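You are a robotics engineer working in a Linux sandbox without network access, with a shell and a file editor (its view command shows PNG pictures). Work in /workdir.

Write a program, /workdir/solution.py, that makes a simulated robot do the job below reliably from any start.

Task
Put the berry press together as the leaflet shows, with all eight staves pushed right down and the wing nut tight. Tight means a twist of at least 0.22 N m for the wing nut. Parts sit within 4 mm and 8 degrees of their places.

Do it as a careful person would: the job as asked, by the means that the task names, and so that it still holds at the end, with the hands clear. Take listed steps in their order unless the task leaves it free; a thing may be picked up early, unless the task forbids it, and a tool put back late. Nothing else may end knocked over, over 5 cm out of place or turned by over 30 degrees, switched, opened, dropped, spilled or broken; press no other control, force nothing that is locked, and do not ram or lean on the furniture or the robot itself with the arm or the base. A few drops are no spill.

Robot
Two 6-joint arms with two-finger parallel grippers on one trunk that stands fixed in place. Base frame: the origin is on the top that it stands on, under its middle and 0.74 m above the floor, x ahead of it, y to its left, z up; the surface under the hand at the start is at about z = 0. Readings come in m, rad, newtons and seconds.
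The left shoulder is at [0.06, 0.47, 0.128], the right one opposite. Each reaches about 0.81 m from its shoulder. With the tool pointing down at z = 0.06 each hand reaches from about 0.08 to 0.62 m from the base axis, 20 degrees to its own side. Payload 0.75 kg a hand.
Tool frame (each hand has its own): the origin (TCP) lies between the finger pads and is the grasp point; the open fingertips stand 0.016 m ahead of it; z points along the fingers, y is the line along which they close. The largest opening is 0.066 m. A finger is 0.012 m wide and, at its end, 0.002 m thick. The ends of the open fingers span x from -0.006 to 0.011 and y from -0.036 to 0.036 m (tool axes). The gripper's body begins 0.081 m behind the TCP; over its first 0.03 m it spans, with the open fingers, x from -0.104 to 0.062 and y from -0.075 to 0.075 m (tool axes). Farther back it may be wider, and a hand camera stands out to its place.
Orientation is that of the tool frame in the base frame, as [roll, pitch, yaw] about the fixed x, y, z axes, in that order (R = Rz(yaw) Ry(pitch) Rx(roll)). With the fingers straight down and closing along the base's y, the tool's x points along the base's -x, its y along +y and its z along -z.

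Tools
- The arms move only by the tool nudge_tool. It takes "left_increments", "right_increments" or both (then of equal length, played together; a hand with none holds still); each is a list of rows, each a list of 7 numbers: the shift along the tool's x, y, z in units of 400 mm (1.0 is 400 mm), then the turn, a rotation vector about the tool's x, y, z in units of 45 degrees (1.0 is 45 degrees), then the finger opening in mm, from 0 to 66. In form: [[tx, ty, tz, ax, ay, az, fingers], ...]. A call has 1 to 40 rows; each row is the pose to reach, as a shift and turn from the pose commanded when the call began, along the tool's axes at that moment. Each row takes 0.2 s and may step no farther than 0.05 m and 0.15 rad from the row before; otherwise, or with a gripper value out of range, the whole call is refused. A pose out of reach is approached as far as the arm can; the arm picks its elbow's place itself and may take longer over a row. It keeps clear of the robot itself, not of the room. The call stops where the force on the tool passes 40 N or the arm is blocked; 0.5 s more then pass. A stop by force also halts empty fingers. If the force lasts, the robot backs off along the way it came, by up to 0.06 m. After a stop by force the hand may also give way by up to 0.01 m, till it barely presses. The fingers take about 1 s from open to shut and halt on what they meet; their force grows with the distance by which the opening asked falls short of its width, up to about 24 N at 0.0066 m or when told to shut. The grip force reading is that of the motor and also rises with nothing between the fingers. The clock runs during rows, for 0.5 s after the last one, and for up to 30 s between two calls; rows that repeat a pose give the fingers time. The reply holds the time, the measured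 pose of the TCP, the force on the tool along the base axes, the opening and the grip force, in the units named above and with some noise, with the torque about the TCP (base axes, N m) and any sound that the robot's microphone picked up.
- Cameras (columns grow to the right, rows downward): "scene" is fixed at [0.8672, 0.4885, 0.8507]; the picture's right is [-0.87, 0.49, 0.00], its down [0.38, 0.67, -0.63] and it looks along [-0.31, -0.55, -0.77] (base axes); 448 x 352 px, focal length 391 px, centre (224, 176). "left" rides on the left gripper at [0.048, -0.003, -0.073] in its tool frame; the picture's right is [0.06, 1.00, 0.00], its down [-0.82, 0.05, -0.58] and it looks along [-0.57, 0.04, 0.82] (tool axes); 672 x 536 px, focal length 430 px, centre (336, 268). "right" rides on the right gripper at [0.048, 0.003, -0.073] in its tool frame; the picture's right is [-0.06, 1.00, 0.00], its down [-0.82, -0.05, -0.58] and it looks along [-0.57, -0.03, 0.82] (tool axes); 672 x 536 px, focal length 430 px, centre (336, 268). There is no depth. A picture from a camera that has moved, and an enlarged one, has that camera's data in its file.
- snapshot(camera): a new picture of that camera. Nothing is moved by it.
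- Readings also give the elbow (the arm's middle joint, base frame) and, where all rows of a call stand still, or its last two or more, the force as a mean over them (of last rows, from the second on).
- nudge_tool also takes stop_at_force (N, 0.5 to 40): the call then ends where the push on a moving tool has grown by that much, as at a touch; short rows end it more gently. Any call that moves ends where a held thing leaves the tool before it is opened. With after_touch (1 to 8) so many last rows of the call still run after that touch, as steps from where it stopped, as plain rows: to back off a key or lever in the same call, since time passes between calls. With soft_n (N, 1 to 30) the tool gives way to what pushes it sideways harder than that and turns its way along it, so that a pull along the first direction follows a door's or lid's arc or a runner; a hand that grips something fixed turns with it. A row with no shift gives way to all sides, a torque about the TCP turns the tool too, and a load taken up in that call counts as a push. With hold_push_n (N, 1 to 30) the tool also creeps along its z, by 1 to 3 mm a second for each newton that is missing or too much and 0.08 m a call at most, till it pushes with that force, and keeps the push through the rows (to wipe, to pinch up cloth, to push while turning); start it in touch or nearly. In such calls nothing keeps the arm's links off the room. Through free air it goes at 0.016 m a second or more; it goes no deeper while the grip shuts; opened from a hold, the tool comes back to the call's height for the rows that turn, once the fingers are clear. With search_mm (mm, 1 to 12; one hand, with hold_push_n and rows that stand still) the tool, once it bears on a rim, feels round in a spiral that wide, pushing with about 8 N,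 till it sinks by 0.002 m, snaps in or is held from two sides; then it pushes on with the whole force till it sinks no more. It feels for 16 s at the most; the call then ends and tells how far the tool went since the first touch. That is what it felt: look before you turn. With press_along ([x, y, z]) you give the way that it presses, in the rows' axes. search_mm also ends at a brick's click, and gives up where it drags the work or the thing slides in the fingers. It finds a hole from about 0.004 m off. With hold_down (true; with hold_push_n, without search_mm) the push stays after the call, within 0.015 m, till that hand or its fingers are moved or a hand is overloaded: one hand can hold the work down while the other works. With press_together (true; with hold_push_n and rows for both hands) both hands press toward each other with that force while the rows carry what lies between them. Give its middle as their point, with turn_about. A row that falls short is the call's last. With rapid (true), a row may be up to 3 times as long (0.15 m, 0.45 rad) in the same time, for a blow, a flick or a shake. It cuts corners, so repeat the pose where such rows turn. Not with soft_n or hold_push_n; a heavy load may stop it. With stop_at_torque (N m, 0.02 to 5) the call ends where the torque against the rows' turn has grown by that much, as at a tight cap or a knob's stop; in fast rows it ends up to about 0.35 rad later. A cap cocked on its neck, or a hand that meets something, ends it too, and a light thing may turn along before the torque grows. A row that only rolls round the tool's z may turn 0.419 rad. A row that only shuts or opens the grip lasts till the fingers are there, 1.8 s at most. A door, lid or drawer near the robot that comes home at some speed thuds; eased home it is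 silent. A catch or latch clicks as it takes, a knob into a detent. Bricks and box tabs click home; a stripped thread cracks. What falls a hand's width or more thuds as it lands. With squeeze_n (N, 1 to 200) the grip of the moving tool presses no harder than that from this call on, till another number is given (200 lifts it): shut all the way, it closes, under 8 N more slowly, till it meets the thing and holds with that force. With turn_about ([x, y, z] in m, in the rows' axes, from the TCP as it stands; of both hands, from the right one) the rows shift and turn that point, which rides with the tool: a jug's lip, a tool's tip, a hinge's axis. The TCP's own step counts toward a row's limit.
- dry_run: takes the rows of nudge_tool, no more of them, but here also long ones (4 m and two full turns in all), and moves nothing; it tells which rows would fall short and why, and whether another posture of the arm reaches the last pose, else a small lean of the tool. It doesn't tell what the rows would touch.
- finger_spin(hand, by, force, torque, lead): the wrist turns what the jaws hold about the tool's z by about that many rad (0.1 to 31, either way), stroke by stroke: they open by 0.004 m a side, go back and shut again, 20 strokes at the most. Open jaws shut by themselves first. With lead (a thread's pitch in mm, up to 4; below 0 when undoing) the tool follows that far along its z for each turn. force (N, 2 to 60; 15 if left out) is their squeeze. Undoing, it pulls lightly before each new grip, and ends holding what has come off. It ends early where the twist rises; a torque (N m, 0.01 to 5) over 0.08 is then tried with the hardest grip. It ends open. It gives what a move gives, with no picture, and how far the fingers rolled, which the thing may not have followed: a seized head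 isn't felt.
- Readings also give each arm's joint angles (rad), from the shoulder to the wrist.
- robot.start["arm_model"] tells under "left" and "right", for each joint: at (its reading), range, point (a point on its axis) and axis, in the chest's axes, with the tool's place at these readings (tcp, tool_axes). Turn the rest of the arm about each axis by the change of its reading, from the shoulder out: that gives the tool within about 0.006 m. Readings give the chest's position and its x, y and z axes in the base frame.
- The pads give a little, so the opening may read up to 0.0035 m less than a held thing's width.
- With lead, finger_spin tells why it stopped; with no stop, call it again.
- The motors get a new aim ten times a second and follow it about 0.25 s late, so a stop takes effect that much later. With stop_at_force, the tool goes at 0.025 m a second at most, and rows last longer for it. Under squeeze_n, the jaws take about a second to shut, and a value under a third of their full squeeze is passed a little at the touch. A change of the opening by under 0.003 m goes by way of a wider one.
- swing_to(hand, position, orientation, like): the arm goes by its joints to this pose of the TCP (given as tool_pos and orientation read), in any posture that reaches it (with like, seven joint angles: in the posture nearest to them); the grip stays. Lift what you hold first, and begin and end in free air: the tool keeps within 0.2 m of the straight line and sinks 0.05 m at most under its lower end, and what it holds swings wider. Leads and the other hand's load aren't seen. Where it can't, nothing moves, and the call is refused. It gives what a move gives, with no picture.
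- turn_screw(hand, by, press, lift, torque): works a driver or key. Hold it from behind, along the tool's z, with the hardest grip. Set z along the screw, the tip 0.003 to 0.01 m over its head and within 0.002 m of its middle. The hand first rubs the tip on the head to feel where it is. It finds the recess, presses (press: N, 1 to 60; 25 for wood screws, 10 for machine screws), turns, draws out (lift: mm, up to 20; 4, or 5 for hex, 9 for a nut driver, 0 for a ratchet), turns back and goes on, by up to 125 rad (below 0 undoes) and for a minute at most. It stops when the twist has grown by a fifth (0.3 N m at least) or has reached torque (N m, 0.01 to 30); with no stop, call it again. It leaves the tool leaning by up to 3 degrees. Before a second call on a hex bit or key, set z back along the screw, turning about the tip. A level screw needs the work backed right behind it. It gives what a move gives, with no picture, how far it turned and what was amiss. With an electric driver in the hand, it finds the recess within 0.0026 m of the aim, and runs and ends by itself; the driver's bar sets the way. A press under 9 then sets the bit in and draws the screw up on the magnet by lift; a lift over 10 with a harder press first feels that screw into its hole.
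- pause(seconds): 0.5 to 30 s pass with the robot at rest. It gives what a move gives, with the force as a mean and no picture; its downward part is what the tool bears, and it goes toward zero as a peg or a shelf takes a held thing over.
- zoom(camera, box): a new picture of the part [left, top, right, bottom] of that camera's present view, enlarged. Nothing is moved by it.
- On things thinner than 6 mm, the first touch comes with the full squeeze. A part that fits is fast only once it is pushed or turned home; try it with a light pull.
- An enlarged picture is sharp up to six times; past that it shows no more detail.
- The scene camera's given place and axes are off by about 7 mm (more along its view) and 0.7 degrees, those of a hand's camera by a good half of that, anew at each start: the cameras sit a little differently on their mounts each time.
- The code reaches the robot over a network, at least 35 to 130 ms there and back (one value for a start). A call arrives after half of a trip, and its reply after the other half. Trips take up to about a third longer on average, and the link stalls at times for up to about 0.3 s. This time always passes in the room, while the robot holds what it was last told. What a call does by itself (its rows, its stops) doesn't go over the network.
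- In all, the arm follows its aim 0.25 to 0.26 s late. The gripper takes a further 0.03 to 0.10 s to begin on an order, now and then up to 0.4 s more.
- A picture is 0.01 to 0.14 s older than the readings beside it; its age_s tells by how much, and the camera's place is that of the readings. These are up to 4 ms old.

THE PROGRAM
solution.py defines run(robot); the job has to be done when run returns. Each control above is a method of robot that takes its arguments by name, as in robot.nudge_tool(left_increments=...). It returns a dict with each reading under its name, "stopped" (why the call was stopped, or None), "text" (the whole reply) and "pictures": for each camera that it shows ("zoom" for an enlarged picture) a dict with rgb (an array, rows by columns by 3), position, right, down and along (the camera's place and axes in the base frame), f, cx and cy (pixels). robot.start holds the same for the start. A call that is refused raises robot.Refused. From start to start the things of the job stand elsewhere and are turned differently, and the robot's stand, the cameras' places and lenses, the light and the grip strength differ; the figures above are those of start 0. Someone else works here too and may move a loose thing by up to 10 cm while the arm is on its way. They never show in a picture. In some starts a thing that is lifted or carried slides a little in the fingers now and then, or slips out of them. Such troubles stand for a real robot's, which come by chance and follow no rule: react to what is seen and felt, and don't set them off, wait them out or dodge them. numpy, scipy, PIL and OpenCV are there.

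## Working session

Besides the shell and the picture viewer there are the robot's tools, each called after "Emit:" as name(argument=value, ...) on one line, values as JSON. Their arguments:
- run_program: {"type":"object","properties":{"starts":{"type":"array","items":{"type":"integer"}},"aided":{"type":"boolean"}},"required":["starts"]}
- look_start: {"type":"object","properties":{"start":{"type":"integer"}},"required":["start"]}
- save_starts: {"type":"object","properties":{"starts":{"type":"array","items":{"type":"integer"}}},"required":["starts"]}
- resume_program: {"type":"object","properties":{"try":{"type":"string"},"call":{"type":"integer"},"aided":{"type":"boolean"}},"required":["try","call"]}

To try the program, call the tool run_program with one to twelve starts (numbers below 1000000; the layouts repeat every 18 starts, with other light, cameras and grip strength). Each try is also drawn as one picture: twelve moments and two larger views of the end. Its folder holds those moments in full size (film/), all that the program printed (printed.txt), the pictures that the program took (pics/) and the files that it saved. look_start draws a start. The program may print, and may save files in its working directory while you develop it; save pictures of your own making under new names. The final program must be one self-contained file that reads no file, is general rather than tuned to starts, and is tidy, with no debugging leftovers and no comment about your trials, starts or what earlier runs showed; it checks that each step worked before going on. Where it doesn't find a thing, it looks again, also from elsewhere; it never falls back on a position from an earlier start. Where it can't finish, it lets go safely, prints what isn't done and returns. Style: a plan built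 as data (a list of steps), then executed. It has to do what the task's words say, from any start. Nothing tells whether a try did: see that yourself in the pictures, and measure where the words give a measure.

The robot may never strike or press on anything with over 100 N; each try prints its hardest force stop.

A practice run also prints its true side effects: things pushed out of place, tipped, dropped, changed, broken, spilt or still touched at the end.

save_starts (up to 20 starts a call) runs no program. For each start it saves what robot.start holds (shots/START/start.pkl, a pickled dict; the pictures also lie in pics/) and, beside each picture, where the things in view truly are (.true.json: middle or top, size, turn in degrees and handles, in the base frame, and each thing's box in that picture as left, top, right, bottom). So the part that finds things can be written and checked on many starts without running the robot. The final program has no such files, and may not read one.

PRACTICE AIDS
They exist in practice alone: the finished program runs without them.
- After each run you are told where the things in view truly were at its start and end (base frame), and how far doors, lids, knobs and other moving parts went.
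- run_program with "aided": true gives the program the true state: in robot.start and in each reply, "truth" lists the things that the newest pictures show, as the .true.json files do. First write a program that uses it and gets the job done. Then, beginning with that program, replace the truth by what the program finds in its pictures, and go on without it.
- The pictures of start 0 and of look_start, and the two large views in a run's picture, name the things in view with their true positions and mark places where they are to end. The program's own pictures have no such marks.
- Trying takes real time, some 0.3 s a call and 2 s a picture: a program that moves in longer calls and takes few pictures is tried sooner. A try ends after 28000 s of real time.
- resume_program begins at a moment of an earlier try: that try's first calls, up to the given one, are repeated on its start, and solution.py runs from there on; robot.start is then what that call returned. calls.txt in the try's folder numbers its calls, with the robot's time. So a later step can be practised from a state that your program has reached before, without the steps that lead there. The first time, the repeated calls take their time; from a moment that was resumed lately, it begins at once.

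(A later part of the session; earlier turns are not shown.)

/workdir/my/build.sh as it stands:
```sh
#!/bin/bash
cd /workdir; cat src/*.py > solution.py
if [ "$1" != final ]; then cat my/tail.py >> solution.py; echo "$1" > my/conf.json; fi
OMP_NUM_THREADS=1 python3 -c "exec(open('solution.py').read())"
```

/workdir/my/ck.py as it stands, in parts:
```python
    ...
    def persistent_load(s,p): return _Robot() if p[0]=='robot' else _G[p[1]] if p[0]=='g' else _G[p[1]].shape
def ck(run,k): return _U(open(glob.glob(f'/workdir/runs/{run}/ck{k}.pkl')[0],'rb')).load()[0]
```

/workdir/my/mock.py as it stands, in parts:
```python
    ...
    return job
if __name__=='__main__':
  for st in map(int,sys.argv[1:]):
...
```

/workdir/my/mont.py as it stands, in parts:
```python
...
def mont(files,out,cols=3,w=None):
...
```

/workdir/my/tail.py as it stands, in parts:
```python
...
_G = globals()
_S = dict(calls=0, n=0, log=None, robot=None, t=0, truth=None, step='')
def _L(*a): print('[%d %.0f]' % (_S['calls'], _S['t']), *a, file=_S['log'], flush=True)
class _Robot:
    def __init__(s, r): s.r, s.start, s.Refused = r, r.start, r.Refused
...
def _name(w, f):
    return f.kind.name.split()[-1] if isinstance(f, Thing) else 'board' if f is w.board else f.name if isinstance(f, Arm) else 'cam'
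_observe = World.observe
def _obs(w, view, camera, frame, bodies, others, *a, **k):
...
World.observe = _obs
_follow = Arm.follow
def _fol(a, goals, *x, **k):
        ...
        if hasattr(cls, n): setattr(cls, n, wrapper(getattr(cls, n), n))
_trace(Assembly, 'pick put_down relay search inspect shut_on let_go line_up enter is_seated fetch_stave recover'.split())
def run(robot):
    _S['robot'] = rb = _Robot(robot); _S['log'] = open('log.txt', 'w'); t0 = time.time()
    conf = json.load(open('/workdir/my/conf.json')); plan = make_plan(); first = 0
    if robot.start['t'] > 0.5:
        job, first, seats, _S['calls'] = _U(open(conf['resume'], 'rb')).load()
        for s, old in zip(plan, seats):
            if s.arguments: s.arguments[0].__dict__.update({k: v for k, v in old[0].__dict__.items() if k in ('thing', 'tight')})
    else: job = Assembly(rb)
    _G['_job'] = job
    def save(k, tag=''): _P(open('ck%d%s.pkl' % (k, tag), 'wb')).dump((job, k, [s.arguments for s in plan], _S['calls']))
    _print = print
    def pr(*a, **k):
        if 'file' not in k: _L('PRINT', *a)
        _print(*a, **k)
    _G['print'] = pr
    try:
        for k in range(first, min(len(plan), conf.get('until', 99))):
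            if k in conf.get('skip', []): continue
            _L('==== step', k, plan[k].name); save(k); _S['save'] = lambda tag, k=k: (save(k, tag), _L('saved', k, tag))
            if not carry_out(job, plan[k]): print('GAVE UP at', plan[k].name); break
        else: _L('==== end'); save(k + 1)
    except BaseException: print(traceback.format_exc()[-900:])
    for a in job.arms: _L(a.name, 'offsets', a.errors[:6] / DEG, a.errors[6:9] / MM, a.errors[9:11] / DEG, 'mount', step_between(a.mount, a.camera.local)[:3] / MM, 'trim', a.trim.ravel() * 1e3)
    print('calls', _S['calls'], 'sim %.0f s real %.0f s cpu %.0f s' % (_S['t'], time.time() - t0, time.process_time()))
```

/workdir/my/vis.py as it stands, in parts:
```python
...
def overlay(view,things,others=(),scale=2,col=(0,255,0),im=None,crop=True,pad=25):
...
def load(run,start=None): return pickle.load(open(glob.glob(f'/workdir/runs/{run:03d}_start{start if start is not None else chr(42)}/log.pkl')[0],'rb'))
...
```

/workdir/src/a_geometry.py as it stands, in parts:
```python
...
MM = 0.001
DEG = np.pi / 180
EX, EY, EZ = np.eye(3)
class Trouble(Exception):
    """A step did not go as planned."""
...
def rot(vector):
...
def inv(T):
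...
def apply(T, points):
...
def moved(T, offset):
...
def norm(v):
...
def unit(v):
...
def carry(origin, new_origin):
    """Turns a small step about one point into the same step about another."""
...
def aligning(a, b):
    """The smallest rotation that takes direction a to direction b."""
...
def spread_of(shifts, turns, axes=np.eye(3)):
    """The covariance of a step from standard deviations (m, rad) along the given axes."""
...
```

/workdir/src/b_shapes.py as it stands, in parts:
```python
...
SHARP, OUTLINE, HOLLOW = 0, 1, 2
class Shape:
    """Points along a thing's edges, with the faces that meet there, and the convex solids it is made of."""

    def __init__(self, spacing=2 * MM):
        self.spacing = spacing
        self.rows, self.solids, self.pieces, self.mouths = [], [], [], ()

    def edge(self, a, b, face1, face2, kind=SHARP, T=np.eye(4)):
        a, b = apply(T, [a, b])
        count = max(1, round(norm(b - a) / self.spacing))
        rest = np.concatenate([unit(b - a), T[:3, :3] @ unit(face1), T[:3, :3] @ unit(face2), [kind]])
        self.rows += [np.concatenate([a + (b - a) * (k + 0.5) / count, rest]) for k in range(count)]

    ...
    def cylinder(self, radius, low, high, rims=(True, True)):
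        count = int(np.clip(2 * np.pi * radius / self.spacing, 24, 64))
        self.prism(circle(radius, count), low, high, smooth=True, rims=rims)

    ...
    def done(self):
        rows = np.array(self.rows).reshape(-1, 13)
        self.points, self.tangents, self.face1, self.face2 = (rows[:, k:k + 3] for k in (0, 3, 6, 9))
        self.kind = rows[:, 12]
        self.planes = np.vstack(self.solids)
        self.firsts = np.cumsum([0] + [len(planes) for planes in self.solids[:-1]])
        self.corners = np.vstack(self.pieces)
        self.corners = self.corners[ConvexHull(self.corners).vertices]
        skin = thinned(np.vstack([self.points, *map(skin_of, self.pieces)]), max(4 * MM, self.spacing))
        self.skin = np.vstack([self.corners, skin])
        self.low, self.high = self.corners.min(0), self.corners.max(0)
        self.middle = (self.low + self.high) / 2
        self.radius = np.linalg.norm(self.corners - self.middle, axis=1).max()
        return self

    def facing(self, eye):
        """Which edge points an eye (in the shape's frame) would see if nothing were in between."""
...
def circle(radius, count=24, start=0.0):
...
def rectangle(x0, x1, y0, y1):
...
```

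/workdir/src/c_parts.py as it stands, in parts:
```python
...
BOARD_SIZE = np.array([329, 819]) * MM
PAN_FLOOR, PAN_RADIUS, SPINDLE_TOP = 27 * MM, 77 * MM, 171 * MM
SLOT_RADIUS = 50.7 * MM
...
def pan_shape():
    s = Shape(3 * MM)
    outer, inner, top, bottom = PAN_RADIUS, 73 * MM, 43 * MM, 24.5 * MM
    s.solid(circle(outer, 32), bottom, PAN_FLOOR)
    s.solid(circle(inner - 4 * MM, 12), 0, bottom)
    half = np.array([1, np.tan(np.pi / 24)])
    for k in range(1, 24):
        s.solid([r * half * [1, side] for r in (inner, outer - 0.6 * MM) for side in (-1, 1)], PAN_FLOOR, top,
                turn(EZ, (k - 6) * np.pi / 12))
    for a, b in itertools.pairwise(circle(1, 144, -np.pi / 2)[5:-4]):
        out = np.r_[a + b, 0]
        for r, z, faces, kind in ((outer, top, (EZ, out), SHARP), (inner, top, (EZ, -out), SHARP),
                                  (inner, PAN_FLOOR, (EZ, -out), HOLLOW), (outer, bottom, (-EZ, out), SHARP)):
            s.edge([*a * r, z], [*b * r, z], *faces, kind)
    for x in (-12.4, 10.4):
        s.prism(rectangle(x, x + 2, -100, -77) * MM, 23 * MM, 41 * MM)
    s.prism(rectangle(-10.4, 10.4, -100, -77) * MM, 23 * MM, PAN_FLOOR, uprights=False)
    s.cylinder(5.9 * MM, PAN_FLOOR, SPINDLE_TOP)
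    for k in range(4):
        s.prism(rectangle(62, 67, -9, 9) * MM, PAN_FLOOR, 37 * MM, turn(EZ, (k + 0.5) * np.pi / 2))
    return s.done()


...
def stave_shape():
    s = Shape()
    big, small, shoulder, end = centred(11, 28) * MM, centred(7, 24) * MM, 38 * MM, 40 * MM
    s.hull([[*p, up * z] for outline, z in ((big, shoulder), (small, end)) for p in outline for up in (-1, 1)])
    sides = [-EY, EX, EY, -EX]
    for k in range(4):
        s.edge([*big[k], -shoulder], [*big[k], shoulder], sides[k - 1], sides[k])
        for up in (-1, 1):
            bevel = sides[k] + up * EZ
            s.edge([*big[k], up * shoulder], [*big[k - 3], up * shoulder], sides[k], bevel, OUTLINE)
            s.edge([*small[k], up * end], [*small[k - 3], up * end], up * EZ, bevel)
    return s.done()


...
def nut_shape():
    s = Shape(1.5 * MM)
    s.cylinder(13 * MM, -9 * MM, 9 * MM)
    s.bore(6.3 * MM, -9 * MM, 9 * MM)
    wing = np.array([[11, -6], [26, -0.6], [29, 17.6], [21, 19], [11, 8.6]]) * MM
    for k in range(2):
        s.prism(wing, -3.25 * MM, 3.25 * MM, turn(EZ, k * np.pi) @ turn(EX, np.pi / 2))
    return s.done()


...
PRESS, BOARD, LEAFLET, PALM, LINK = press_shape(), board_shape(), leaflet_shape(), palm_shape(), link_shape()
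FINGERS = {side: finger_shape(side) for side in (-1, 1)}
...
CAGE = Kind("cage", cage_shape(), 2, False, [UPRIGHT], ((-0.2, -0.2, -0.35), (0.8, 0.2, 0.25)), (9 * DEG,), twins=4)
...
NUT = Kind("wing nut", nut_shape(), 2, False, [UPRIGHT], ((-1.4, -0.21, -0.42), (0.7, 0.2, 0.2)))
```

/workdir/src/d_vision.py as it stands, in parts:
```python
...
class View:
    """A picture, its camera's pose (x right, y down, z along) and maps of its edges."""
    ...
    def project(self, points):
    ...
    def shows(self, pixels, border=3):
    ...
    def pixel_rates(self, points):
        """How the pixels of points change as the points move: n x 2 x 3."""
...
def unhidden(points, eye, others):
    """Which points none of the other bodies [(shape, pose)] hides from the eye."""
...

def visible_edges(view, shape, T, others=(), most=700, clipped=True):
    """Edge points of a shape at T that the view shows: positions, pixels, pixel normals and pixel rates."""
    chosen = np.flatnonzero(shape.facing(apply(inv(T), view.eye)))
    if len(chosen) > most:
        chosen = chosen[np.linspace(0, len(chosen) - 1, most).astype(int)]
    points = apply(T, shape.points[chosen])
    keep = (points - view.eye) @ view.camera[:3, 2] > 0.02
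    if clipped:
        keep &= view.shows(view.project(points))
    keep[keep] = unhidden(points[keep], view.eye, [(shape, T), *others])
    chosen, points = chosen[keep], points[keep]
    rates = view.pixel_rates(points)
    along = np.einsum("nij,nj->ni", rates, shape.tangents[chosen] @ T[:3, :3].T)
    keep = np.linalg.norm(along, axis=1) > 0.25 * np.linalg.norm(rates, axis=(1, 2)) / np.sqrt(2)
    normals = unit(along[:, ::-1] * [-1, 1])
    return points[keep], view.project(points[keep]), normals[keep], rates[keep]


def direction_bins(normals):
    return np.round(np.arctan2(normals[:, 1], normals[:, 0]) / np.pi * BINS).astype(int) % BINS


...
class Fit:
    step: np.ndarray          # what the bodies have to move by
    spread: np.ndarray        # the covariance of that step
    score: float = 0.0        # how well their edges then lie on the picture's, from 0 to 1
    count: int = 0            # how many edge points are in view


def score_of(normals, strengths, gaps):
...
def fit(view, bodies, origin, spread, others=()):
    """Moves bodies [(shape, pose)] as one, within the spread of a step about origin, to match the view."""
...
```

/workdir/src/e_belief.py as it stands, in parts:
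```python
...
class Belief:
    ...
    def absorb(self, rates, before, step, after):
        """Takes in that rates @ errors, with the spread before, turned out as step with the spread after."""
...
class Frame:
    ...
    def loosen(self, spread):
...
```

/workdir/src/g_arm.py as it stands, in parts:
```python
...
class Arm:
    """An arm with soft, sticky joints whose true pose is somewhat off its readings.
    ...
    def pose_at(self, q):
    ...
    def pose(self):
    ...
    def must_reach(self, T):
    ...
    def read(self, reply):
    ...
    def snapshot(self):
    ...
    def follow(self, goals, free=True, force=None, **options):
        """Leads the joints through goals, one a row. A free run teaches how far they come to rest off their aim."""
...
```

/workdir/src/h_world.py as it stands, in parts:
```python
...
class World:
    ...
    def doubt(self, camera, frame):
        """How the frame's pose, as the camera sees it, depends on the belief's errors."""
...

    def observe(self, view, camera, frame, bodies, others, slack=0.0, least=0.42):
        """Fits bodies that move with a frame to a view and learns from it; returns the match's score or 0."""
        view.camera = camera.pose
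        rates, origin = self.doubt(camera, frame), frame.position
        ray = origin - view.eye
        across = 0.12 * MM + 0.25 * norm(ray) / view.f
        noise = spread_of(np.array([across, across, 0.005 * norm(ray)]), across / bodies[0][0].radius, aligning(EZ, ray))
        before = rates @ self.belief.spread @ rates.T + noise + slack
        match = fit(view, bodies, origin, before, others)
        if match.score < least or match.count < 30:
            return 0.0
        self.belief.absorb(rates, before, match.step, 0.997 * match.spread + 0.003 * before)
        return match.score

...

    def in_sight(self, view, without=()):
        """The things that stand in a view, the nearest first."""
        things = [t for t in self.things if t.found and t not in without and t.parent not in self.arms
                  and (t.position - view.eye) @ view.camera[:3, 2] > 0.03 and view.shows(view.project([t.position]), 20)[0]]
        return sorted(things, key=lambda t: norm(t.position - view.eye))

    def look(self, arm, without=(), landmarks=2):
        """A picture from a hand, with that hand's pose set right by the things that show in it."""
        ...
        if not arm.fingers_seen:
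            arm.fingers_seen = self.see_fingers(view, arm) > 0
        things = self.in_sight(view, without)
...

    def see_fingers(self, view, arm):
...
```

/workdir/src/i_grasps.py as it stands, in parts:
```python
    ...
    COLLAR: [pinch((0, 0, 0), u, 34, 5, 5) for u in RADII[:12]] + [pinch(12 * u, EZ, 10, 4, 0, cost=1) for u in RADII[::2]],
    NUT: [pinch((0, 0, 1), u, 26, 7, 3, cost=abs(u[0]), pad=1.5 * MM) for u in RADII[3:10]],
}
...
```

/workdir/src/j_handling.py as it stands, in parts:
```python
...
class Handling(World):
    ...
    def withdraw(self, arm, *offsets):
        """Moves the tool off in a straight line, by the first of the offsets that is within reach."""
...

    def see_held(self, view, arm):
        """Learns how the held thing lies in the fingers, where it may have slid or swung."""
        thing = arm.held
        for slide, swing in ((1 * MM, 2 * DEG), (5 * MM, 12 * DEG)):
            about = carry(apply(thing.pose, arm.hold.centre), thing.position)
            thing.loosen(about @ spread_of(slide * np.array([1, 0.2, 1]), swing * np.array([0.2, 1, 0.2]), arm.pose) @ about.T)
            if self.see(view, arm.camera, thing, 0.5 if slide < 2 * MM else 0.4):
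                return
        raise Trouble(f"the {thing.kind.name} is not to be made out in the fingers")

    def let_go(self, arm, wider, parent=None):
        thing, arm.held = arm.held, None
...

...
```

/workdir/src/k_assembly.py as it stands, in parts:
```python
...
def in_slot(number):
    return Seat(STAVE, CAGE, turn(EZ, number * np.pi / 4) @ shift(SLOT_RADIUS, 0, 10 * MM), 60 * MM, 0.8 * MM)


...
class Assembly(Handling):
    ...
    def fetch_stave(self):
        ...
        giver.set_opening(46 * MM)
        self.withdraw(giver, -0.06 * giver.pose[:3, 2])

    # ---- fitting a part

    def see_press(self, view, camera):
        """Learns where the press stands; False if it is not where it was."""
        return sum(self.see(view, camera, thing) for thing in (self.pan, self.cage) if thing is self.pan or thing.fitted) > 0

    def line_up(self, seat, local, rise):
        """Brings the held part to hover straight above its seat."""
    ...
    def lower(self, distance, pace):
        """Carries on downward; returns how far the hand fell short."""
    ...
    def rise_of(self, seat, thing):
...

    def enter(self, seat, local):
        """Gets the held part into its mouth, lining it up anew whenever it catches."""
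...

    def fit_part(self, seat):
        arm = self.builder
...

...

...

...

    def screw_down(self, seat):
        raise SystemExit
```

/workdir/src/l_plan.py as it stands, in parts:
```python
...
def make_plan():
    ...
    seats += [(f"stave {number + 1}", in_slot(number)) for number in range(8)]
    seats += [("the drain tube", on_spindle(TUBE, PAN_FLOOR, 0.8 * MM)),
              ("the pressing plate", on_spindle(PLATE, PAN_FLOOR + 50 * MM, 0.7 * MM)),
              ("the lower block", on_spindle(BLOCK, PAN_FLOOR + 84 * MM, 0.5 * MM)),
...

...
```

```bash
cd /workdir; cat > my/ed.py <<'E'
import glob
def sub(key,*pairs):
    p=glob.glob(f'/workdir/src/{key}_*.py')[0] if len(key)==1 else key
    s=open(p).read()
    for a,b in zip(pairs[::2],pairs[1::2]):
        assert s.count(a)==1,(p,s.count(a),a[:70])
        s=s.replace(a,b)
    open(p,'w').write(s)
def between(key,start,end,new):
    p=glob.glob(f'/workdir/src/{key}_*.py')[0] if len(key)==1 else key
    s=open(p).read(); assert s.count(start)==1,(s.count(start),start)
    i=s.index(start); j=s.index(end,i+len(start)) if end else len(s)
    open(p,'w').write(s[:i]+new+s[j:])
E
cd my; python3 - <<'E'
from ed import *
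sub('b','def __init__(self, spacing=2 * MM):','def __init__(self, spacing=1.3 * MM):',
 'rest = np.concatenate([unit(b - a), T','rest = np.concatenate([(b - a) / count, T',
 'self.points, self.tangents, self.face1','self.points, self.strides, self.face1',
 '''        self.kind = rows[:, 12]
''','''        self.kind, self.lots = rows[:, 12], np.arange(len(rows)) * 0.618034 % 1
''',
 'count = int(np.clip(2 * np.pi * radius / self.spacing, 24, 64))','count = int(np.clip(np.pi * radius / self.spacing, 24, 64))')
sub('c','PAN_FLOOR, PAN_RADIUS, SPINDLE_TOP = 27 * MM','PAN_FLOOR, PAN_RADIUS, SPINDLE_TOP = 30 * MM',
 'sides[k], bevel, OUTLINE)','sides[k], bevel)',
 '    s = Shape(1.5 * MM)\n','    s = Shape()\n',
 'rectangle(-10.4, 10.4, -100, -77) * MM, 23 * MM, PAN_FLOOR,','rectangle(-10.4, 10.4, -100, -77) * MM, 23 * MM, 27 * MM,')
between('d','def visible_edges(','def direction_bins','''def visible_edges(view, shape, T, others=(), most=700, clipped=True):
    """Edge points of a shape at T that the view shows, a few pixels apart: positions, pixels, normals and rates."""
    chosen = np.flatnonzero(shape.facing(apply(inv(T), view.eye)))
    chosen = chosen[(apply(T, shape.points[chosen]) - view.eye) @ view.camera[:3, 2] > 0.02]
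    points = apply(T, shape.points[chosen])
    rates = view.pixel_rates(points)
    along = np.einsum("nij,nj->ni", rates, shape.strides[chosen] @ T[:3, :3].T)
    shares = np.minimum(1, np.linalg.norm(along, axis=1) / 2.2)
    if clipped:
        shares *= view.shows(view.project(points))
    keep = shape.lots[chosen] < shares * min(1, most / (shares.sum() + 1))
    keep[keep] = unhidden(points[keep], view.eye, [(shape, T), *others])
    return points[keep], view.project(points[keep]), unit(along[keep, ::-1] * [-1, 1]), rates[keep]


''')
between('h','    def observe(','    def in_sight(','''    def match(self, view, camera, frame, bodies, others, slack=0.0):
        """Fits bodies that move with a frame to a view, within the doubt about that frame and some slack."""
        view.camera = camera.pose
        rates, ray = self.doubt(camera, frame), frame.position - view.eye
        across = 0.12 * MM + 0.25 * norm(ray) / view.f
        noise = spread_of(np.array([across, across, 0.005 * norm(ray)]), across / bodies[0][0].radius, aligning(EZ, ray))
        before = rates @ self.belief.spread @ rates.T + noise + slack
        found = fit(view, bodies, frame.position, before, others)
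        return replace(found, score=found.score * (found.count >= 30), before=before)

    def learn(self, camera, frame, found):
        self.belief.absorb(self.doubt(camera, frame), found.before, found.step, 0.997 * found.spread + 0.003 * found.before)

    def observe(self, view, camera, frame, bodies, others, slack=0.0, least=0.42):
        """Learns from a match if it is good enough."""
        found = self.match(view, camera, frame, bodies, others, slack)
        if found.score >= least:
            self.learn(camera, frame, found)
        return found.score >= least

    def see(self, view, camera, thing, least=0.42, slips=()):
        """Learns where a thing is; what is fitted into the cage moves with it.

        Slips are the spreads, small to large, by which it may have moved; a move has to match clearly better.
        """
        group = [thing] + [other for other in self.things if other.parent is thing and thing.kind is CAGE]
        scene = view, camera, thing, [t.body for t in group], self.bodies(group)
        best, moved_by = self.match(*scene), np.zeros((6, 6))
        for number, slip in enumerate(slips):
            if number == 0 or best.score < least + 0.08:
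                other = self.match(*scene, slip)
                if other.score > best.score + 0.04:
                    best, moved_by = other, slip
        if best.score >= least:
            thing.loosen(moved_by)
            self.learn(camera, thing, best)
        return best.score >= least

''')
sub('h','self.see_fingers(view, arm) > 0','self.see_fingers(view, arm)')
sub('d','''    count: int = 0            # how many edge points are in view
''','''    count: int = 0            # how many edge points are in view
    before: np.ndarray = None  # the covariance within which it was sought
''')
between('j','    def see_held(','    def let_go(','''    def see_held(self, view, arm):
        """Learns how the held thing lies in the fingers, where it may have slid or swung."""
        thing = arm.held
        about = carry(apply(thing.pose, arm.hold.centre), thing.position)
        slip = about @ spread_of(np.array([1, 0.2, 1]) * MM, np.array([0.4, 2, 0.4]) * DEG, arm.pose) @ about.T
        thing.loosen(0.2 ** 2 * slip)
        if not self.see(view, arm.camera, thing, slips=(1.5 ** 2 * slip, 6 ** 2 * slip)):
            raise Trouble(f"the {thing.kind.name} is not to be made out in the fingers")

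''')
sub('k','''        return sum(self.see(view, camera, thing) for thing in (self.pan, self.cage) if thing is self.pan or thing.fitted) > 0
''','''        return any([self.see(view, camera, thing) for thing in (self.cage, self.pan) if thing is self.pan or thing.fitted])
''',
'''        self.withdraw(giver, -0.06 * giver.pose[:3, 2])
''','''        self.withdraw(giver, -0.06 * giver.pose[:3, 2])
        self.see_held(taker.snapshot(), taker)
''')
between('k','    def enter(','    def fit_part(','''    def wiggle(self, width):
        """Stirs the hand in a widening circle while it presses on, so that a part on a rim finds its way in."""
        arm = self.builder
        start = arm.pose_at(arm.goal)
        ring = np.c_[np.tile(circle(1, 7), (3, 1)), np.zeros(21)] * np.linspace(0.2, 1, 21)[:, None] * width
        arm.follow([arm.must_reach(moved(start, offset)) for offset in (*ring, np.zeros(3), np.zeros(3))], free=False)

    def enter(self, seat, local):
        """Gets the held part into its mouth, lining it up anew whenever it catches."""
        arm, thing = self.builder, self.builder.held
        for _ in range(4):
            self.line_up(seat, local, seat.entry + 6 * MM)
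            self.lower(self.rise_of(seat, thing) - seat.entry + 10 * MM, 3 * MM)
            if seat.kind is NUT:
                return
            if self.rise_of(seat, thing) > seat.entry - 4.5 * MM:
                self.wiggle(4 * MM)
            if self.rise_of(seat, thing) < seat.entry - 4.5 * MM:
                return
            self.withdraw(arm, 22 * MM * EZ)
        raise Trouble(f"the {thing.kind.name} does not go in")

''')
between('k','    def screw_down(',None,'''    def screw_down(self, seat):
        _S['save']('n')
        arm = self.builder
        print('rise', self.rise_of(seat, arm.held) / MM, arm.q[5])
        arm.snapshot()
        raise SystemExit
''')
sub('i','pad=1.5 * MM','pad=1 * MM')
sub('l','0.8 * MM)),\n              ("the pressing plate"','1 * MM)),\n              ("the pressing plate"')
sub('k','60 * MM, 0.8 * MM)','60 * MM, 1 * MM)')
# harness
between('/workdir/my/tail.py','_observe = World.observe','_follow = Arm.follow','''_match = World.match
def _shape_name(s):
    for n, v in _G.items():
        if v is s or (isinstance(v, Kind) and v.shape is s): return n
    return 'F%d' % (1 if s is FINGERS[1] else -1)
def _mat(w, view, camera, frame, bodies, others, *a, **k):
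    m = _match(w, view, camera, frame, bodies, others, *a, **k); _S['n'] += 1
    if not hasattr(view, 'id'):
        view.id = _S['n']; cv2.imwrite('view%d.jpg' % view.id, np.ascontiguousarray(view.rgb[..., ::-1]), [1, 96, cv2.IMWRITE_JPEG_SAMPLING_FACTOR, cv2.IMWRITE_JPEG_SAMPLING_FACTOR_444])
    cam = 'scene' if camera is w.scene else camera.parent.name; m.n = _S['n']
    near = [b for b in others if b[0] is LEAFLET or norm(b[1][:3, 3] - frame.position) < 0.45]
    with open('sees.pkl', 'ab') as f: pickle.dump((m.n, view.id, view.f, view.centre, view.camera, [(_shape_name(s), T) for s, T in bodies], [(_shape_name(s), T) for s, T in near], frame.position, m.before, m.step, m.score), f)
    _S['log'].write('[%d %.0f]   see#%d %s>%s%s %.2f n%d %s %s sd %s\\n' % (_S['calls'], _S['t'], m.n, cam[0], _name(w, frame), '+%d' % (len(bodies) - 1) if len(bodies) > 1 else '', m.score, m.count, (m.step[:3] / MM).round(1), (m.step[3:] / DEG).round(1), (np.sqrt(np.diag(m.before))[:3] / MM).round(1)))
    return m
World.match = _mat
_learn = World.learn
def _lea(w, camera, frame, m):
    if m.n != _S['n']: _L('    took #%d' % m.n)
    return _learn(w, camera, frame, m)
World.learn = _lea
''')
sub('/workdir/my/tail.py',"'pick put_down relay search inspect shut_on let_go line_up enter is_seated fetch_stave recover'","'pick put_down relay search inspect shut_on let_go line_up wiggle is_seated fetch_stave recover'",
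 "            if k in conf.get('skip', []): continue\n","            if k in conf.get('skip', []): continue\n            if 'exec' in conf: exec(open(conf['exec']).read(), _G, dict(job=job, plan=plan, k=k))\n")
E
cat > sv.py <<'E'
from vis import *
def shape_of(n): return FINGERS[int(n[1:])] if n in('F1','F-1') else globals()[n].shape if isinstance(globals()[n],Kind) else globals()[n]
def records(run):
    d=glob.glob(f'/workdir/runs/{run}')[0]; f=open(d+'/sees.pkl','rb'); R={}
    try:
        while 1: r=pickle.load(f); R[r[0]]=(d,*r)
    except EOFError: return R
def unpack(r):
    d,n,vid,f,c,cam,bodies,others,origin,before,step,score=r
    v=View(cv2.imread(f'{d}/view{vid}.jpg')[...,::-1].copy(),f,c,cam)
    return v,[(shape_of(s),T) for s,T in bodies],[(shape_of(s),T) for s,T in others],origin,before,step,score
def placed(bodies,origin,step):
    M=pose(origin+step[:3],rot(step[3:]))@pose(-origin); return [(s,M@T) for s,T in bodies]
if __name__=='__main__':
    R=records(sys.argv[1]); ims=[]; refit='r' in sys.argv; full='f' in sys.argv
    for n in [int(a) for a in sys.argv[2:] if a.isdigit()]:
        v,b,o,origin,before,step,score=unpack(R[n])
        if refit: m=fit(v,b,origin,before,o); step,score=m.step,m.score
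        try: im=overlay(v,placed(b,origin,step),o,scale=3,crop=not full,pad=30)
        except Exception: im=v.rgb[...,::-1].copy()
        s=min(640/im.shape[1],640/im.shape[0]); im=cv2.resize(im,None,fx=s,fy=s,interpolation=cv2.INTER_AREA)
        cv2.putText(im,'%d %.2f'%(n,score),(4,18),0,.6,(255,0,255),2); ims.append(im)
    mont(ims,'/workdir/my/a.png',min(3,len(ims)))
E
cd ..; my/build.sh '{"resume":"/workdir/runs/013_start3/ck6.pkl","skip":[7,8,9,10]}'; tail -3 runs/013_start3/calls.txt | cut -c1-200
```

```text
227 482.9 s nudge_tool
228 484.6 s nudge_tool
229 484.7 s snapshot
```

Emit:
resume_program(try="013_start3", call=229)

```text
start 3: the program ran to its end; ended at 1153 s after 291 calls; force stops 0; side effects: press nut is still touched; picture: runs/015_start3/film.png
truly, at the start (base frame, m): press pan middle [0.489, -0.051, 0.1], turned 92.0 degrees; stave cage middle [0.479, -0.31, 0.044], turned 92.0 degrees; oak stave middle [0.513, 0.104, 0.02], turned 6.0 degrees; oak stave middle [0.512, 0.166, 0.02], turned 6.0 degrees; oak stave middle [0.51, 0.228, 0.02], turned 6.0 degrees; oak stave middle [0.509, 0.29, 0.02], turned 6.0 degrees; oak stave middle [0.393, 0.101, 0.02], turned 6.0 degrees; oak stave middle [0.392, 0.163, 0.02], turned 6.0 degrees; oak stave middle [0.39, 0.225, 0.02], turned 6.0 degrees; oak stave middle [0.389, 0.287, 0.02], turned 6.0 degrees; drain tube middle [0.605, -0.437, 0.039], turned -178.0 degrees; pressing plate middle [0.413, -0.491, 0.025], turned -35.0 degrees; pressing block middle [0.609, -0.277, 0.022], turned 8.0 degrees; pressing block middle [0.534, -0.48, 0.015], turned 4.0 degrees; thrust collar middle [0.631, 0.273, 0.019], turned -23.0 degrees; wing nut middle [0.606, 0.197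, 0.028], turned 92.0 degrees
truly, at the end (base frame, m): press pan middle [0.472, -0.216, 0.1], turned 114.0 degrees; stave cage middle [0.462, -0.218, 0.078], turned 110.0 degrees; oak stave middle [0.514, 0.104, 0.02], turned 27.0 degrees; oak stave middle [0.512, 0.166, 0.02], turned 27.0 degrees; oak stave middle [0.51, 0.228, 0.02], turned 27.0 degrees; oak stave middle [0.44, -0.265, 0.096], turned -115.0 degrees; oak stave middle [0.394, 0.101, 0.02], turned 27.0 degrees; oak stave middle [0.414, -0.237, 0.097], turned -160.0 degrees; oak stave middle [0.416, -0.197, 0.085], turned 155.0 degrees; oak stave middle [0.445, -0.171, 0.084], turned 110.0 degrees; drain tube middle [0.461, -0.22, 0.069], turned -144.0 degrees; pressing plate middle [0.461, -0.221, 0.111], turned 54.0 degrees; pressing block middle [0.46, -0.22, 0.152], turned 22.0 degrees; pressing block middle [0.461, -0.22, 0.136], turned 112.0 degrees; thrust collar middle [0.461, -0.22, 0.165], turned -106.0 degrees; wing nut middle [0.377, -0.03, 0.048], turned 118.0 degrees
stave True [-0.41 -0.81  9.83] 1.663465430303024
drain tube True [0.9  0.28 1.02] 0.4651904996462838
pressing plate True [-0.55  0.28  0.06] 0.28734873011730633
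fit the lower block: the pressing block is not where it was
fit the lower block: the pressing block is not where it was
pressing block True [-0.88 -0.15 -1.39] 0.3339808296330737
pressing block True [ 1.16 -0.19 -0.81] 0.14801413542243566
fit the thrust collar: the press is not where it was
fit the thrust collar: the press is not where it was
fit the thrust collar: the press is not where it was
thrust collar True [ 0.17  0.27 -0.52] 0.31420804026521176
fit the wing nut: the wing nut slipped out of the fingers
fit the wing nut: the wing nut is not to be made out in the fingers
fit the wing nut: the wing nut is not where it was
fit the wing nut: the wing nut is not to be made out in the fingers
GAVE UP at fit the wing nut
calls 520 sim 1153 s real 1477 s cpu 129 s
```

```bash
cd /workdir/runs/015_start3; sed -n '1,/step 12/p' log.txt | cut -c1-125 | sed -n '18,200p'
```

```text
[240 509]   r 9 rows at [366.  15. 152.] err [-0.7 -0.4 -0.7] 0.4° dq [-0.  1. -1.  2.  7. -3.] w29.8
[240 509] shut_on right stave 
[243 514]   l 6 rows at [433.  94. 143.] err [ 1.3  2.4 -2.6] 0.5° dq [-4. -4. 13. -7. -7. -4.] w45.7
[244 514]   see#7 r>stave 0.79 n189 [ 0.6  0.5 -1. ] [ 0.5 -0.1 -0. ] sd [1.3 1.5 1.4]
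[244 514]   see#8 r>stave 0.79 n189 [ 0.6  0.6 -1.1] [ 0.5 -0.1 -0. ] sd [2.2 2.2 1.9]
[244 514]     took #7
[245 522]   r 33 rows at [ 435. -260.  199.] err [0.8 0.4 0.2] 0.8° dq [  1.  -6.   9.  -2. -15.  -2.] w9.8
[245 522] line_up stave  
[246 522]   see#9 r>cage+3 0.31 n433 [-0.1  0.1 -0.5] [-0.   0.1 -0. ] sd [0.8 0.8 1.1]
[246 522]   see#10 r>pan 0.55 n222 [ 0.  -1.   0.2] [-0.1  0.  -0. ] sd [0.9 1.  1.4]
[246 522]   see#11 r>stave 0.57 n189 [ 0.  -0.2  0.1] [-0.2  0.  -0.1] sd [0.5 0.3 0.8]
[246 522]   see#12 r>stave 0.57 n189 [ 0.  -0.3  0.1] [-0.4  0.1 -0. ] sd [2.2 1.1 1.7]
[246 522]     took #11
[247 526]   r 10 rows at [ 435. -260.  192.] err [1.1 0.6 0.7] 0.1° dq [-0.  4. -9.  1.  5.  1.] w9.8
[248 528]   r 10 rows at [ 434. -261.  192.] err [ 0.2 -0.2  0.8] 0.3° dq [-2. -2.  0.  3. -1. -0.] w9.8
[249 530]   r 7 rows at [ 434. -260.  176.] err [0.2 0.5 1.1] 0.4° dq [-1. -2. -1.  4. -2. -1.] w9.8
[250 533]   r 9 rows at [ 435. -260.  137.] err [ 1.   0.6 15.6] 1.1° dq [ -0. -20. -23.   1.  26.   9.] w9.9
[250 533] let_go right  cage
[252 536]   r 5 rows at [ 432. -261.  166.] err [-1.8  0.6 -0.5] 0.3° dq [ 3. -1.  3.  1.  3.  1.] w18.1
[252 536] is_seated stave
[253 536]   see#13 r>cage+4 0.24 n508 [0.  0.2 0.3] [ 0. -0. -0.] sd [0.7 0.7 1. ]
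[253 536]   see#14 r>pan 0.47 n219 [ 0.1 -0.8  0.6] [-0.  -0.1 -0. ] sd [0.8 0.8 1.2]
[253 536]   see#15 r>stave 0.79 n131 [-0.6  0.7 10.7] [-1.5  0.1 -0.8] sd [1.3 1.3 3.1]
[253 536] PRINT stave True [-0.41 -0.81  9.83] 1.663465430303024
[253 536] ==== step 11 fit the drain tube
[253 536] search 
[254 541]   l 20 rows at [310. 501. 278.] err [0.2 0.8 0.1] 0.2° dq [-0.  2. -2. -3.  2. -1.] w45.7
[254 541] pick right drain tube 
[255 545]   r 15 rows at [ 601. -433.  129.] err [-1.1 -0.2  3.2] 0.3° dq [ 1. -9.  6. -4.  0. -2.] w43.8
[256 545]   see#16 r>block 0.66 n174 [-0.7  0.8 -0.9] [ 0.1 -0.1  0.3] sd [1.  0.9 1.2]
[256 545]   see#17 r>block 0.00 n0 [0. 0. 0.] [0. 0. 0.] sd [0.9 1.2 1.3]
[256 545]   see#18 r>tube 0.86 n165 [0.5 1.  0.9] [-0.1  0.6 -0.7] sd [2.1 2.1 1.2]
[257 548]   r 9 rows at [ 603. -430.   73.] err [-0.1  1.2  1.5] 0.5° dq [ 1. -5.  4.  4. -3.  6.] w43.8
[258 550]   r 5 rows at [ 604. -429.   72.] err [0.5 2.3 0.8] 0.4° dq [ 3.  0. -3.  5.  0. -2.] w43.8
[258 550] shut_on right drain tube 
[260 552]   r 5 rows at [ 602. -429.  109.] err [-1.   2.2 -7.4] 1.1° dq [ 3. 13.  1.  4.  3. -7.] w24.2
[261 558]   r 24 rows at [ 455. -216.  252.] err [ 0.6  0.9 -3.3] 0.7° dq [ 1. 10. -6.  1.  5. -5.] w24.2
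[261 558] line_up drain tube  
[262 558]   see#19 r>cage+4 0.49 n637 [-0.1 -0.4 -0.2] [0. 0. 0.] sd [0.9 0.9 1.3]
[262 558]   see#20 r>pan 0.59 n89 [-0.  -0.2  0.3] [-0.1 -0.  -0. ] sd [0.6 0.5 1.6]
[262 558]   see#21 r>tube 0.62 n204 [ 1.5 -0.3  1. ] [ 0.  -1.2 -0. ] sd [1.5 0.7 1.7]
[262 558]   see#22 r>tube 0.62 n204 [ 1.6 -0.3  1.1] [ 0.  -1.2 -0. ] sd [2.4 0.8 2.2]
[262 558]     took #21
[263 562]   r 10 rows at [ 454. -217.  247.] err [-0.4 -0.6 -0.3] 0.4° dq [ 1.  2. -2. -3.  5.  2.] w24.2
[264 564]   r 10 rows at [ 454. -215.  247.] err [-0.3  1.  -0.6] 0.2° dq [ 3. -1.  3. -2. -4.  0.] w24.2
[265 567]   r 10 rows at [ 454. -217.  247.] err [ 0.6 -0.5 -0.5] 0.4° dq [-4.  4. -5.  5.  5. -3.] w24.2
[266 569]   r 7 rows at [ 452. -215.  241.] err [-1.5  0.8  9.1] 1.1° dq [  1. -12. -11.   5.   6.   4.] w24.2
[266 569] wiggle 
[267 574]   r 23 rows at [ 452. -216.  241.] err [-2.3  0.8  8.7] 1.4° dq [ -0. -19.   1.  10.  -4.  -2.] w24.2
[268 576]   r 3 rows at [ 453. -215.  252.] err [-1.2  1.1 -2.1] 0.5° dq [ 1.  0.  7.  7. -2.  3.] w24.2
[268 576] line_up drain tube  
[269 576]   see#23 r>cage+4 0.48 n652 [-0.1 -0.3  0.1] [-0.  0.  0.] sd [0.8 0.8 1.3]
[269 576]   see#24 r>pan 0.69 n86 [0.  0.  0.4] [-0. -0.  0.] sd [0.6 0.5 1.6]
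[269 576]   see#25 r>tube 0.61 n206 [-0.  -0.2  0.5] [-0.6 -0.2 -0.1] sd [0.5 0.3 0.8]
[269 576]   see#26 r>tube 0.61 n206 [ 0.  -0.2  0.5] [-0.7 -0.2 -0.1] sd [1.9 0.5 1.7]
[269 576]     took #25
[270 579]   r 10 rows at [ 454. -215.  248.] err [-0.4  1.   1.4] 0.4° dq [ 0. -1. -3.  5.  0.  2.] w24.2
[271 582]   r 10 rows at [ 454. -216.  247.] err [ 0.3 -0.   0.3] 0.3° dq [  1.   5. -10.  -3.   8.  -2.] w24.2
[272 582]   see#27 r>cage+4 0.49 n661 [-0.2 -0.3 -0.1] [0. 0. 0.] sd [0.7 0.6 1.3]
[272 582]   see#28 r>pan 0.65 n81 [-0.   0.   0.3] [-0. -0.  0.] sd [0.6 0.5 1.6]
[272 582]   see#29 r>tube 0.64 n206 [ 0.1 -0.1  0.3] [-0.3 -0.2 -0. ] sd [0.4 0.2 0.7]
[272 582]   see#30 r>tube 0.63 n198 [-0.9  0.4 -0.4] [0.4 1.3 0. ] sd [1.9 0.5 1.6]
[272 582]     took #29
[273 585]   r 7 rows at [ 454. -217.  233.] err [ 0.3 -1.1  2.9] 0.7° dq [-3. -8.  3.  1. -5.  4.] w24.2
[274 590]   r 20 rows at [ 456. -217.  114.] err [ 1.7 -0.9 12. ] 1.5° dq [ -3. -23.  -3.  -1.   2.   8.] w24.2
[274 590] let_go right  pan
[276 593]   r 10 rows at [ 454. -216.  201.] err [-0.4  0.4 -3.4] 0.4° dq [ 0.  4.  5.  2. -3.  4.] w32.5
[276 593] is_seated drain tube
[277 593]   see#31 r>cage+4 0.38 n854 [ 0.1 -0.1 -0.4] [ 0. -0. -0.] sd [0.7 0.7 1.1]
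[277 593]   see#32 r>pan 0.54 n93 [ 0.9 -0.8 -0.6] [ 0.1  0.1 -0. ] sd [0.8 0.8 1.4]
[277 593]   see#33 r>tube 0.73 n127 [-0.7  0.8  1.1] [0.3 0.3 0.3] sd [1.3 1.3 3.2]
[277 593] PRINT drain tube True [0.9  0.28 1.02] 0.4651904996462838
[277 593] ==== step 12 fit the pressing plate
```

View /workdir/runs/015_start3/film.png

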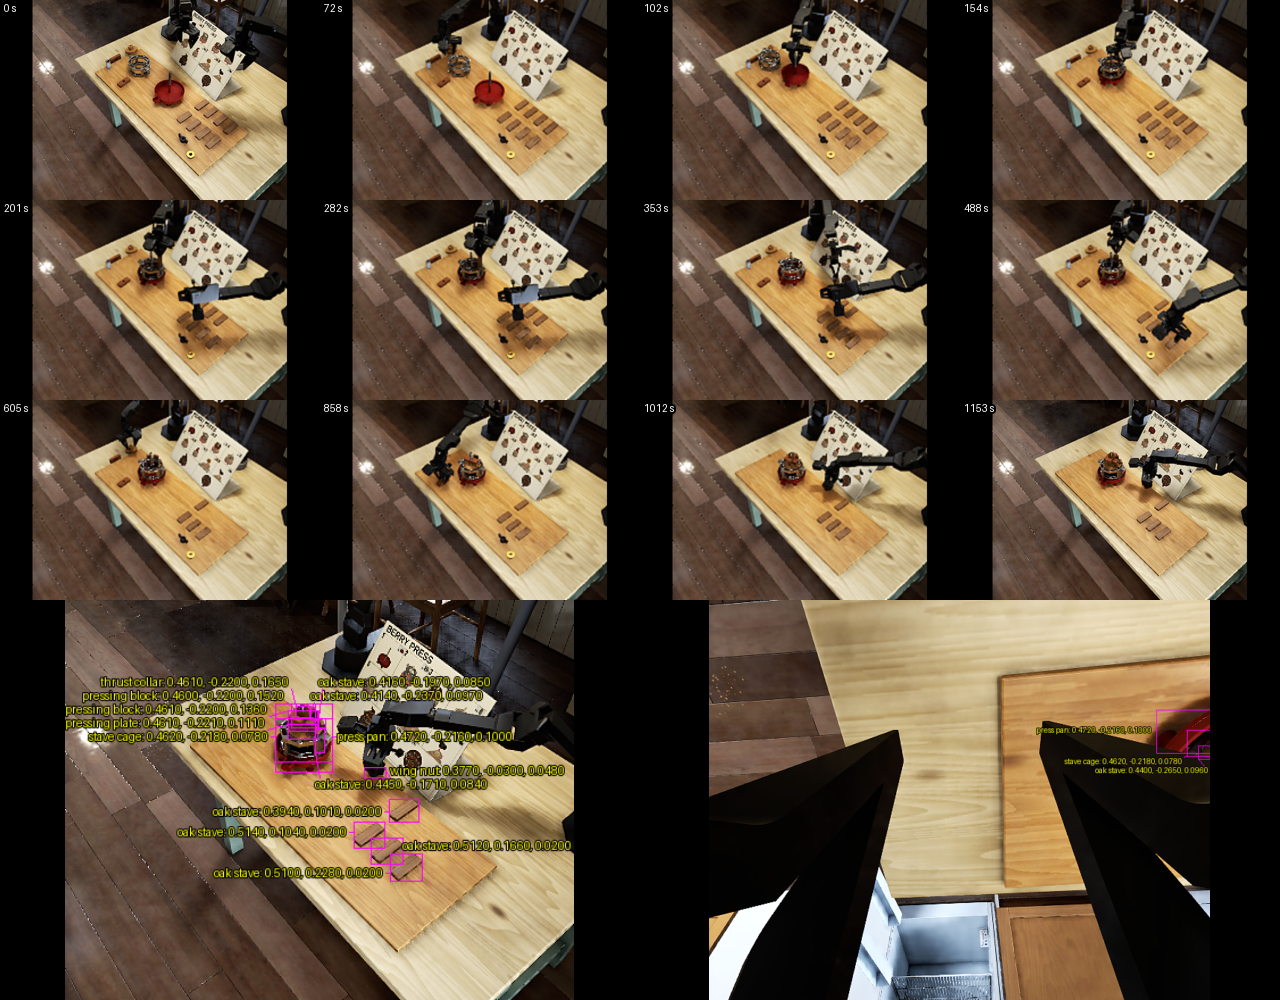

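```bash
cd /workdir/my; OMP_NUM_THREADS=1 python3 sv.py 015_start3 9 13 19 31 10 21 f; grep -n 'step' ../runs/015_start3/log.txt; head -17 ../runs/015_start3/log.txt | cut -c1-120
```

```text
1:[229 0] ==== step 6 fit stave 4
42:[253 536] ==== step 11 fit the drain tube
90:[277 593] ==== step 12 fit the pressing plate
121:[293 636] ==== step 13 fit the lower block
266:[387 846] ==== step 14 fit the upper block
306:[411 902] ==== step 15 fit the thrust collar
378:[448 986] ==== step 16 fit the wing nut
[229 0] ==== step 6 fit stave 4
[229 0] fetch_stave
[229 0] pick left stave 
[230 488]   l 19 rows at [532. 297.  85.] err [-1.   1.  -2.3] 0.3° dq [-0.  0.  7. -2. -3.  2.] w45.8
[231 488]   see#1 l>stave 0.70 n175 [-1.1  2.2 -0.2] [-0.4 -0.   0. ] sd [0.9 1.2 1. ]
[231 488]   see#2 l>collar 0.85 n170 [ 0.6  0.5 -1.2] [ 0.2  0.6 -0.4] sd [1.  0.8 1.1]
[231 488]   see#3 l>stave 0.76 n132 [ 0.6  0.2 -1.4] [ 0.2 -0.4 -0.2] sd [2.1 2.1 1. ]
[232 491]   l 9 rows at [532. 296.  34.] err [ 0.9 -0.3  2.7] 0.3° dq [ 1. -4. -3. -3.  2.  1.] w45.8
[233 492]   l 5 rows at [532. 297.  33.] err [0.3 1.  1.4] 0.2° dq [-3. -1. -3.  3.  5. -7.] w46.0
[233 492] shut_on left stave 
[235 495]   l 5 rows at [532. 299.  72.] err [ 0.5  2.4 -4.4] 0.7° dq [-5. 12. -5. -0.  5. -3.] w26.9
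[236 502]   l 23 rows at [396.  61. 110.] err [ 0.8 -0.4  0.6] 0.4° dq [-1. -2.  2.  2. -6.  1.] w26.9
[237 502]   see#4 l>stave 0.82 n133 [ 0.2 -0.7  0.1] [0.9 0.5 0.7] sd [1.2 1.3 1.6]
[237 502]   see#5 l>stave 0.83 n133 [ 0.2 -0.8  0.1] [0.9 0.4 0.8] sd [1.7 1.8 2.3]
[237 502]     took #4
[238 507]   r 19 rows at [353. -17. 195.] err [ 0.1  0.  -0.8] 0.4° dq [ 1.  3. -4. -5.  7.  1.] w29.8
[239 507]   see#6 r>stave 0.77 n141 [ 0.1  0.8 -1.7] [ 0.2  0.2 -0.3] sd [1.  1.2 1.2]
```

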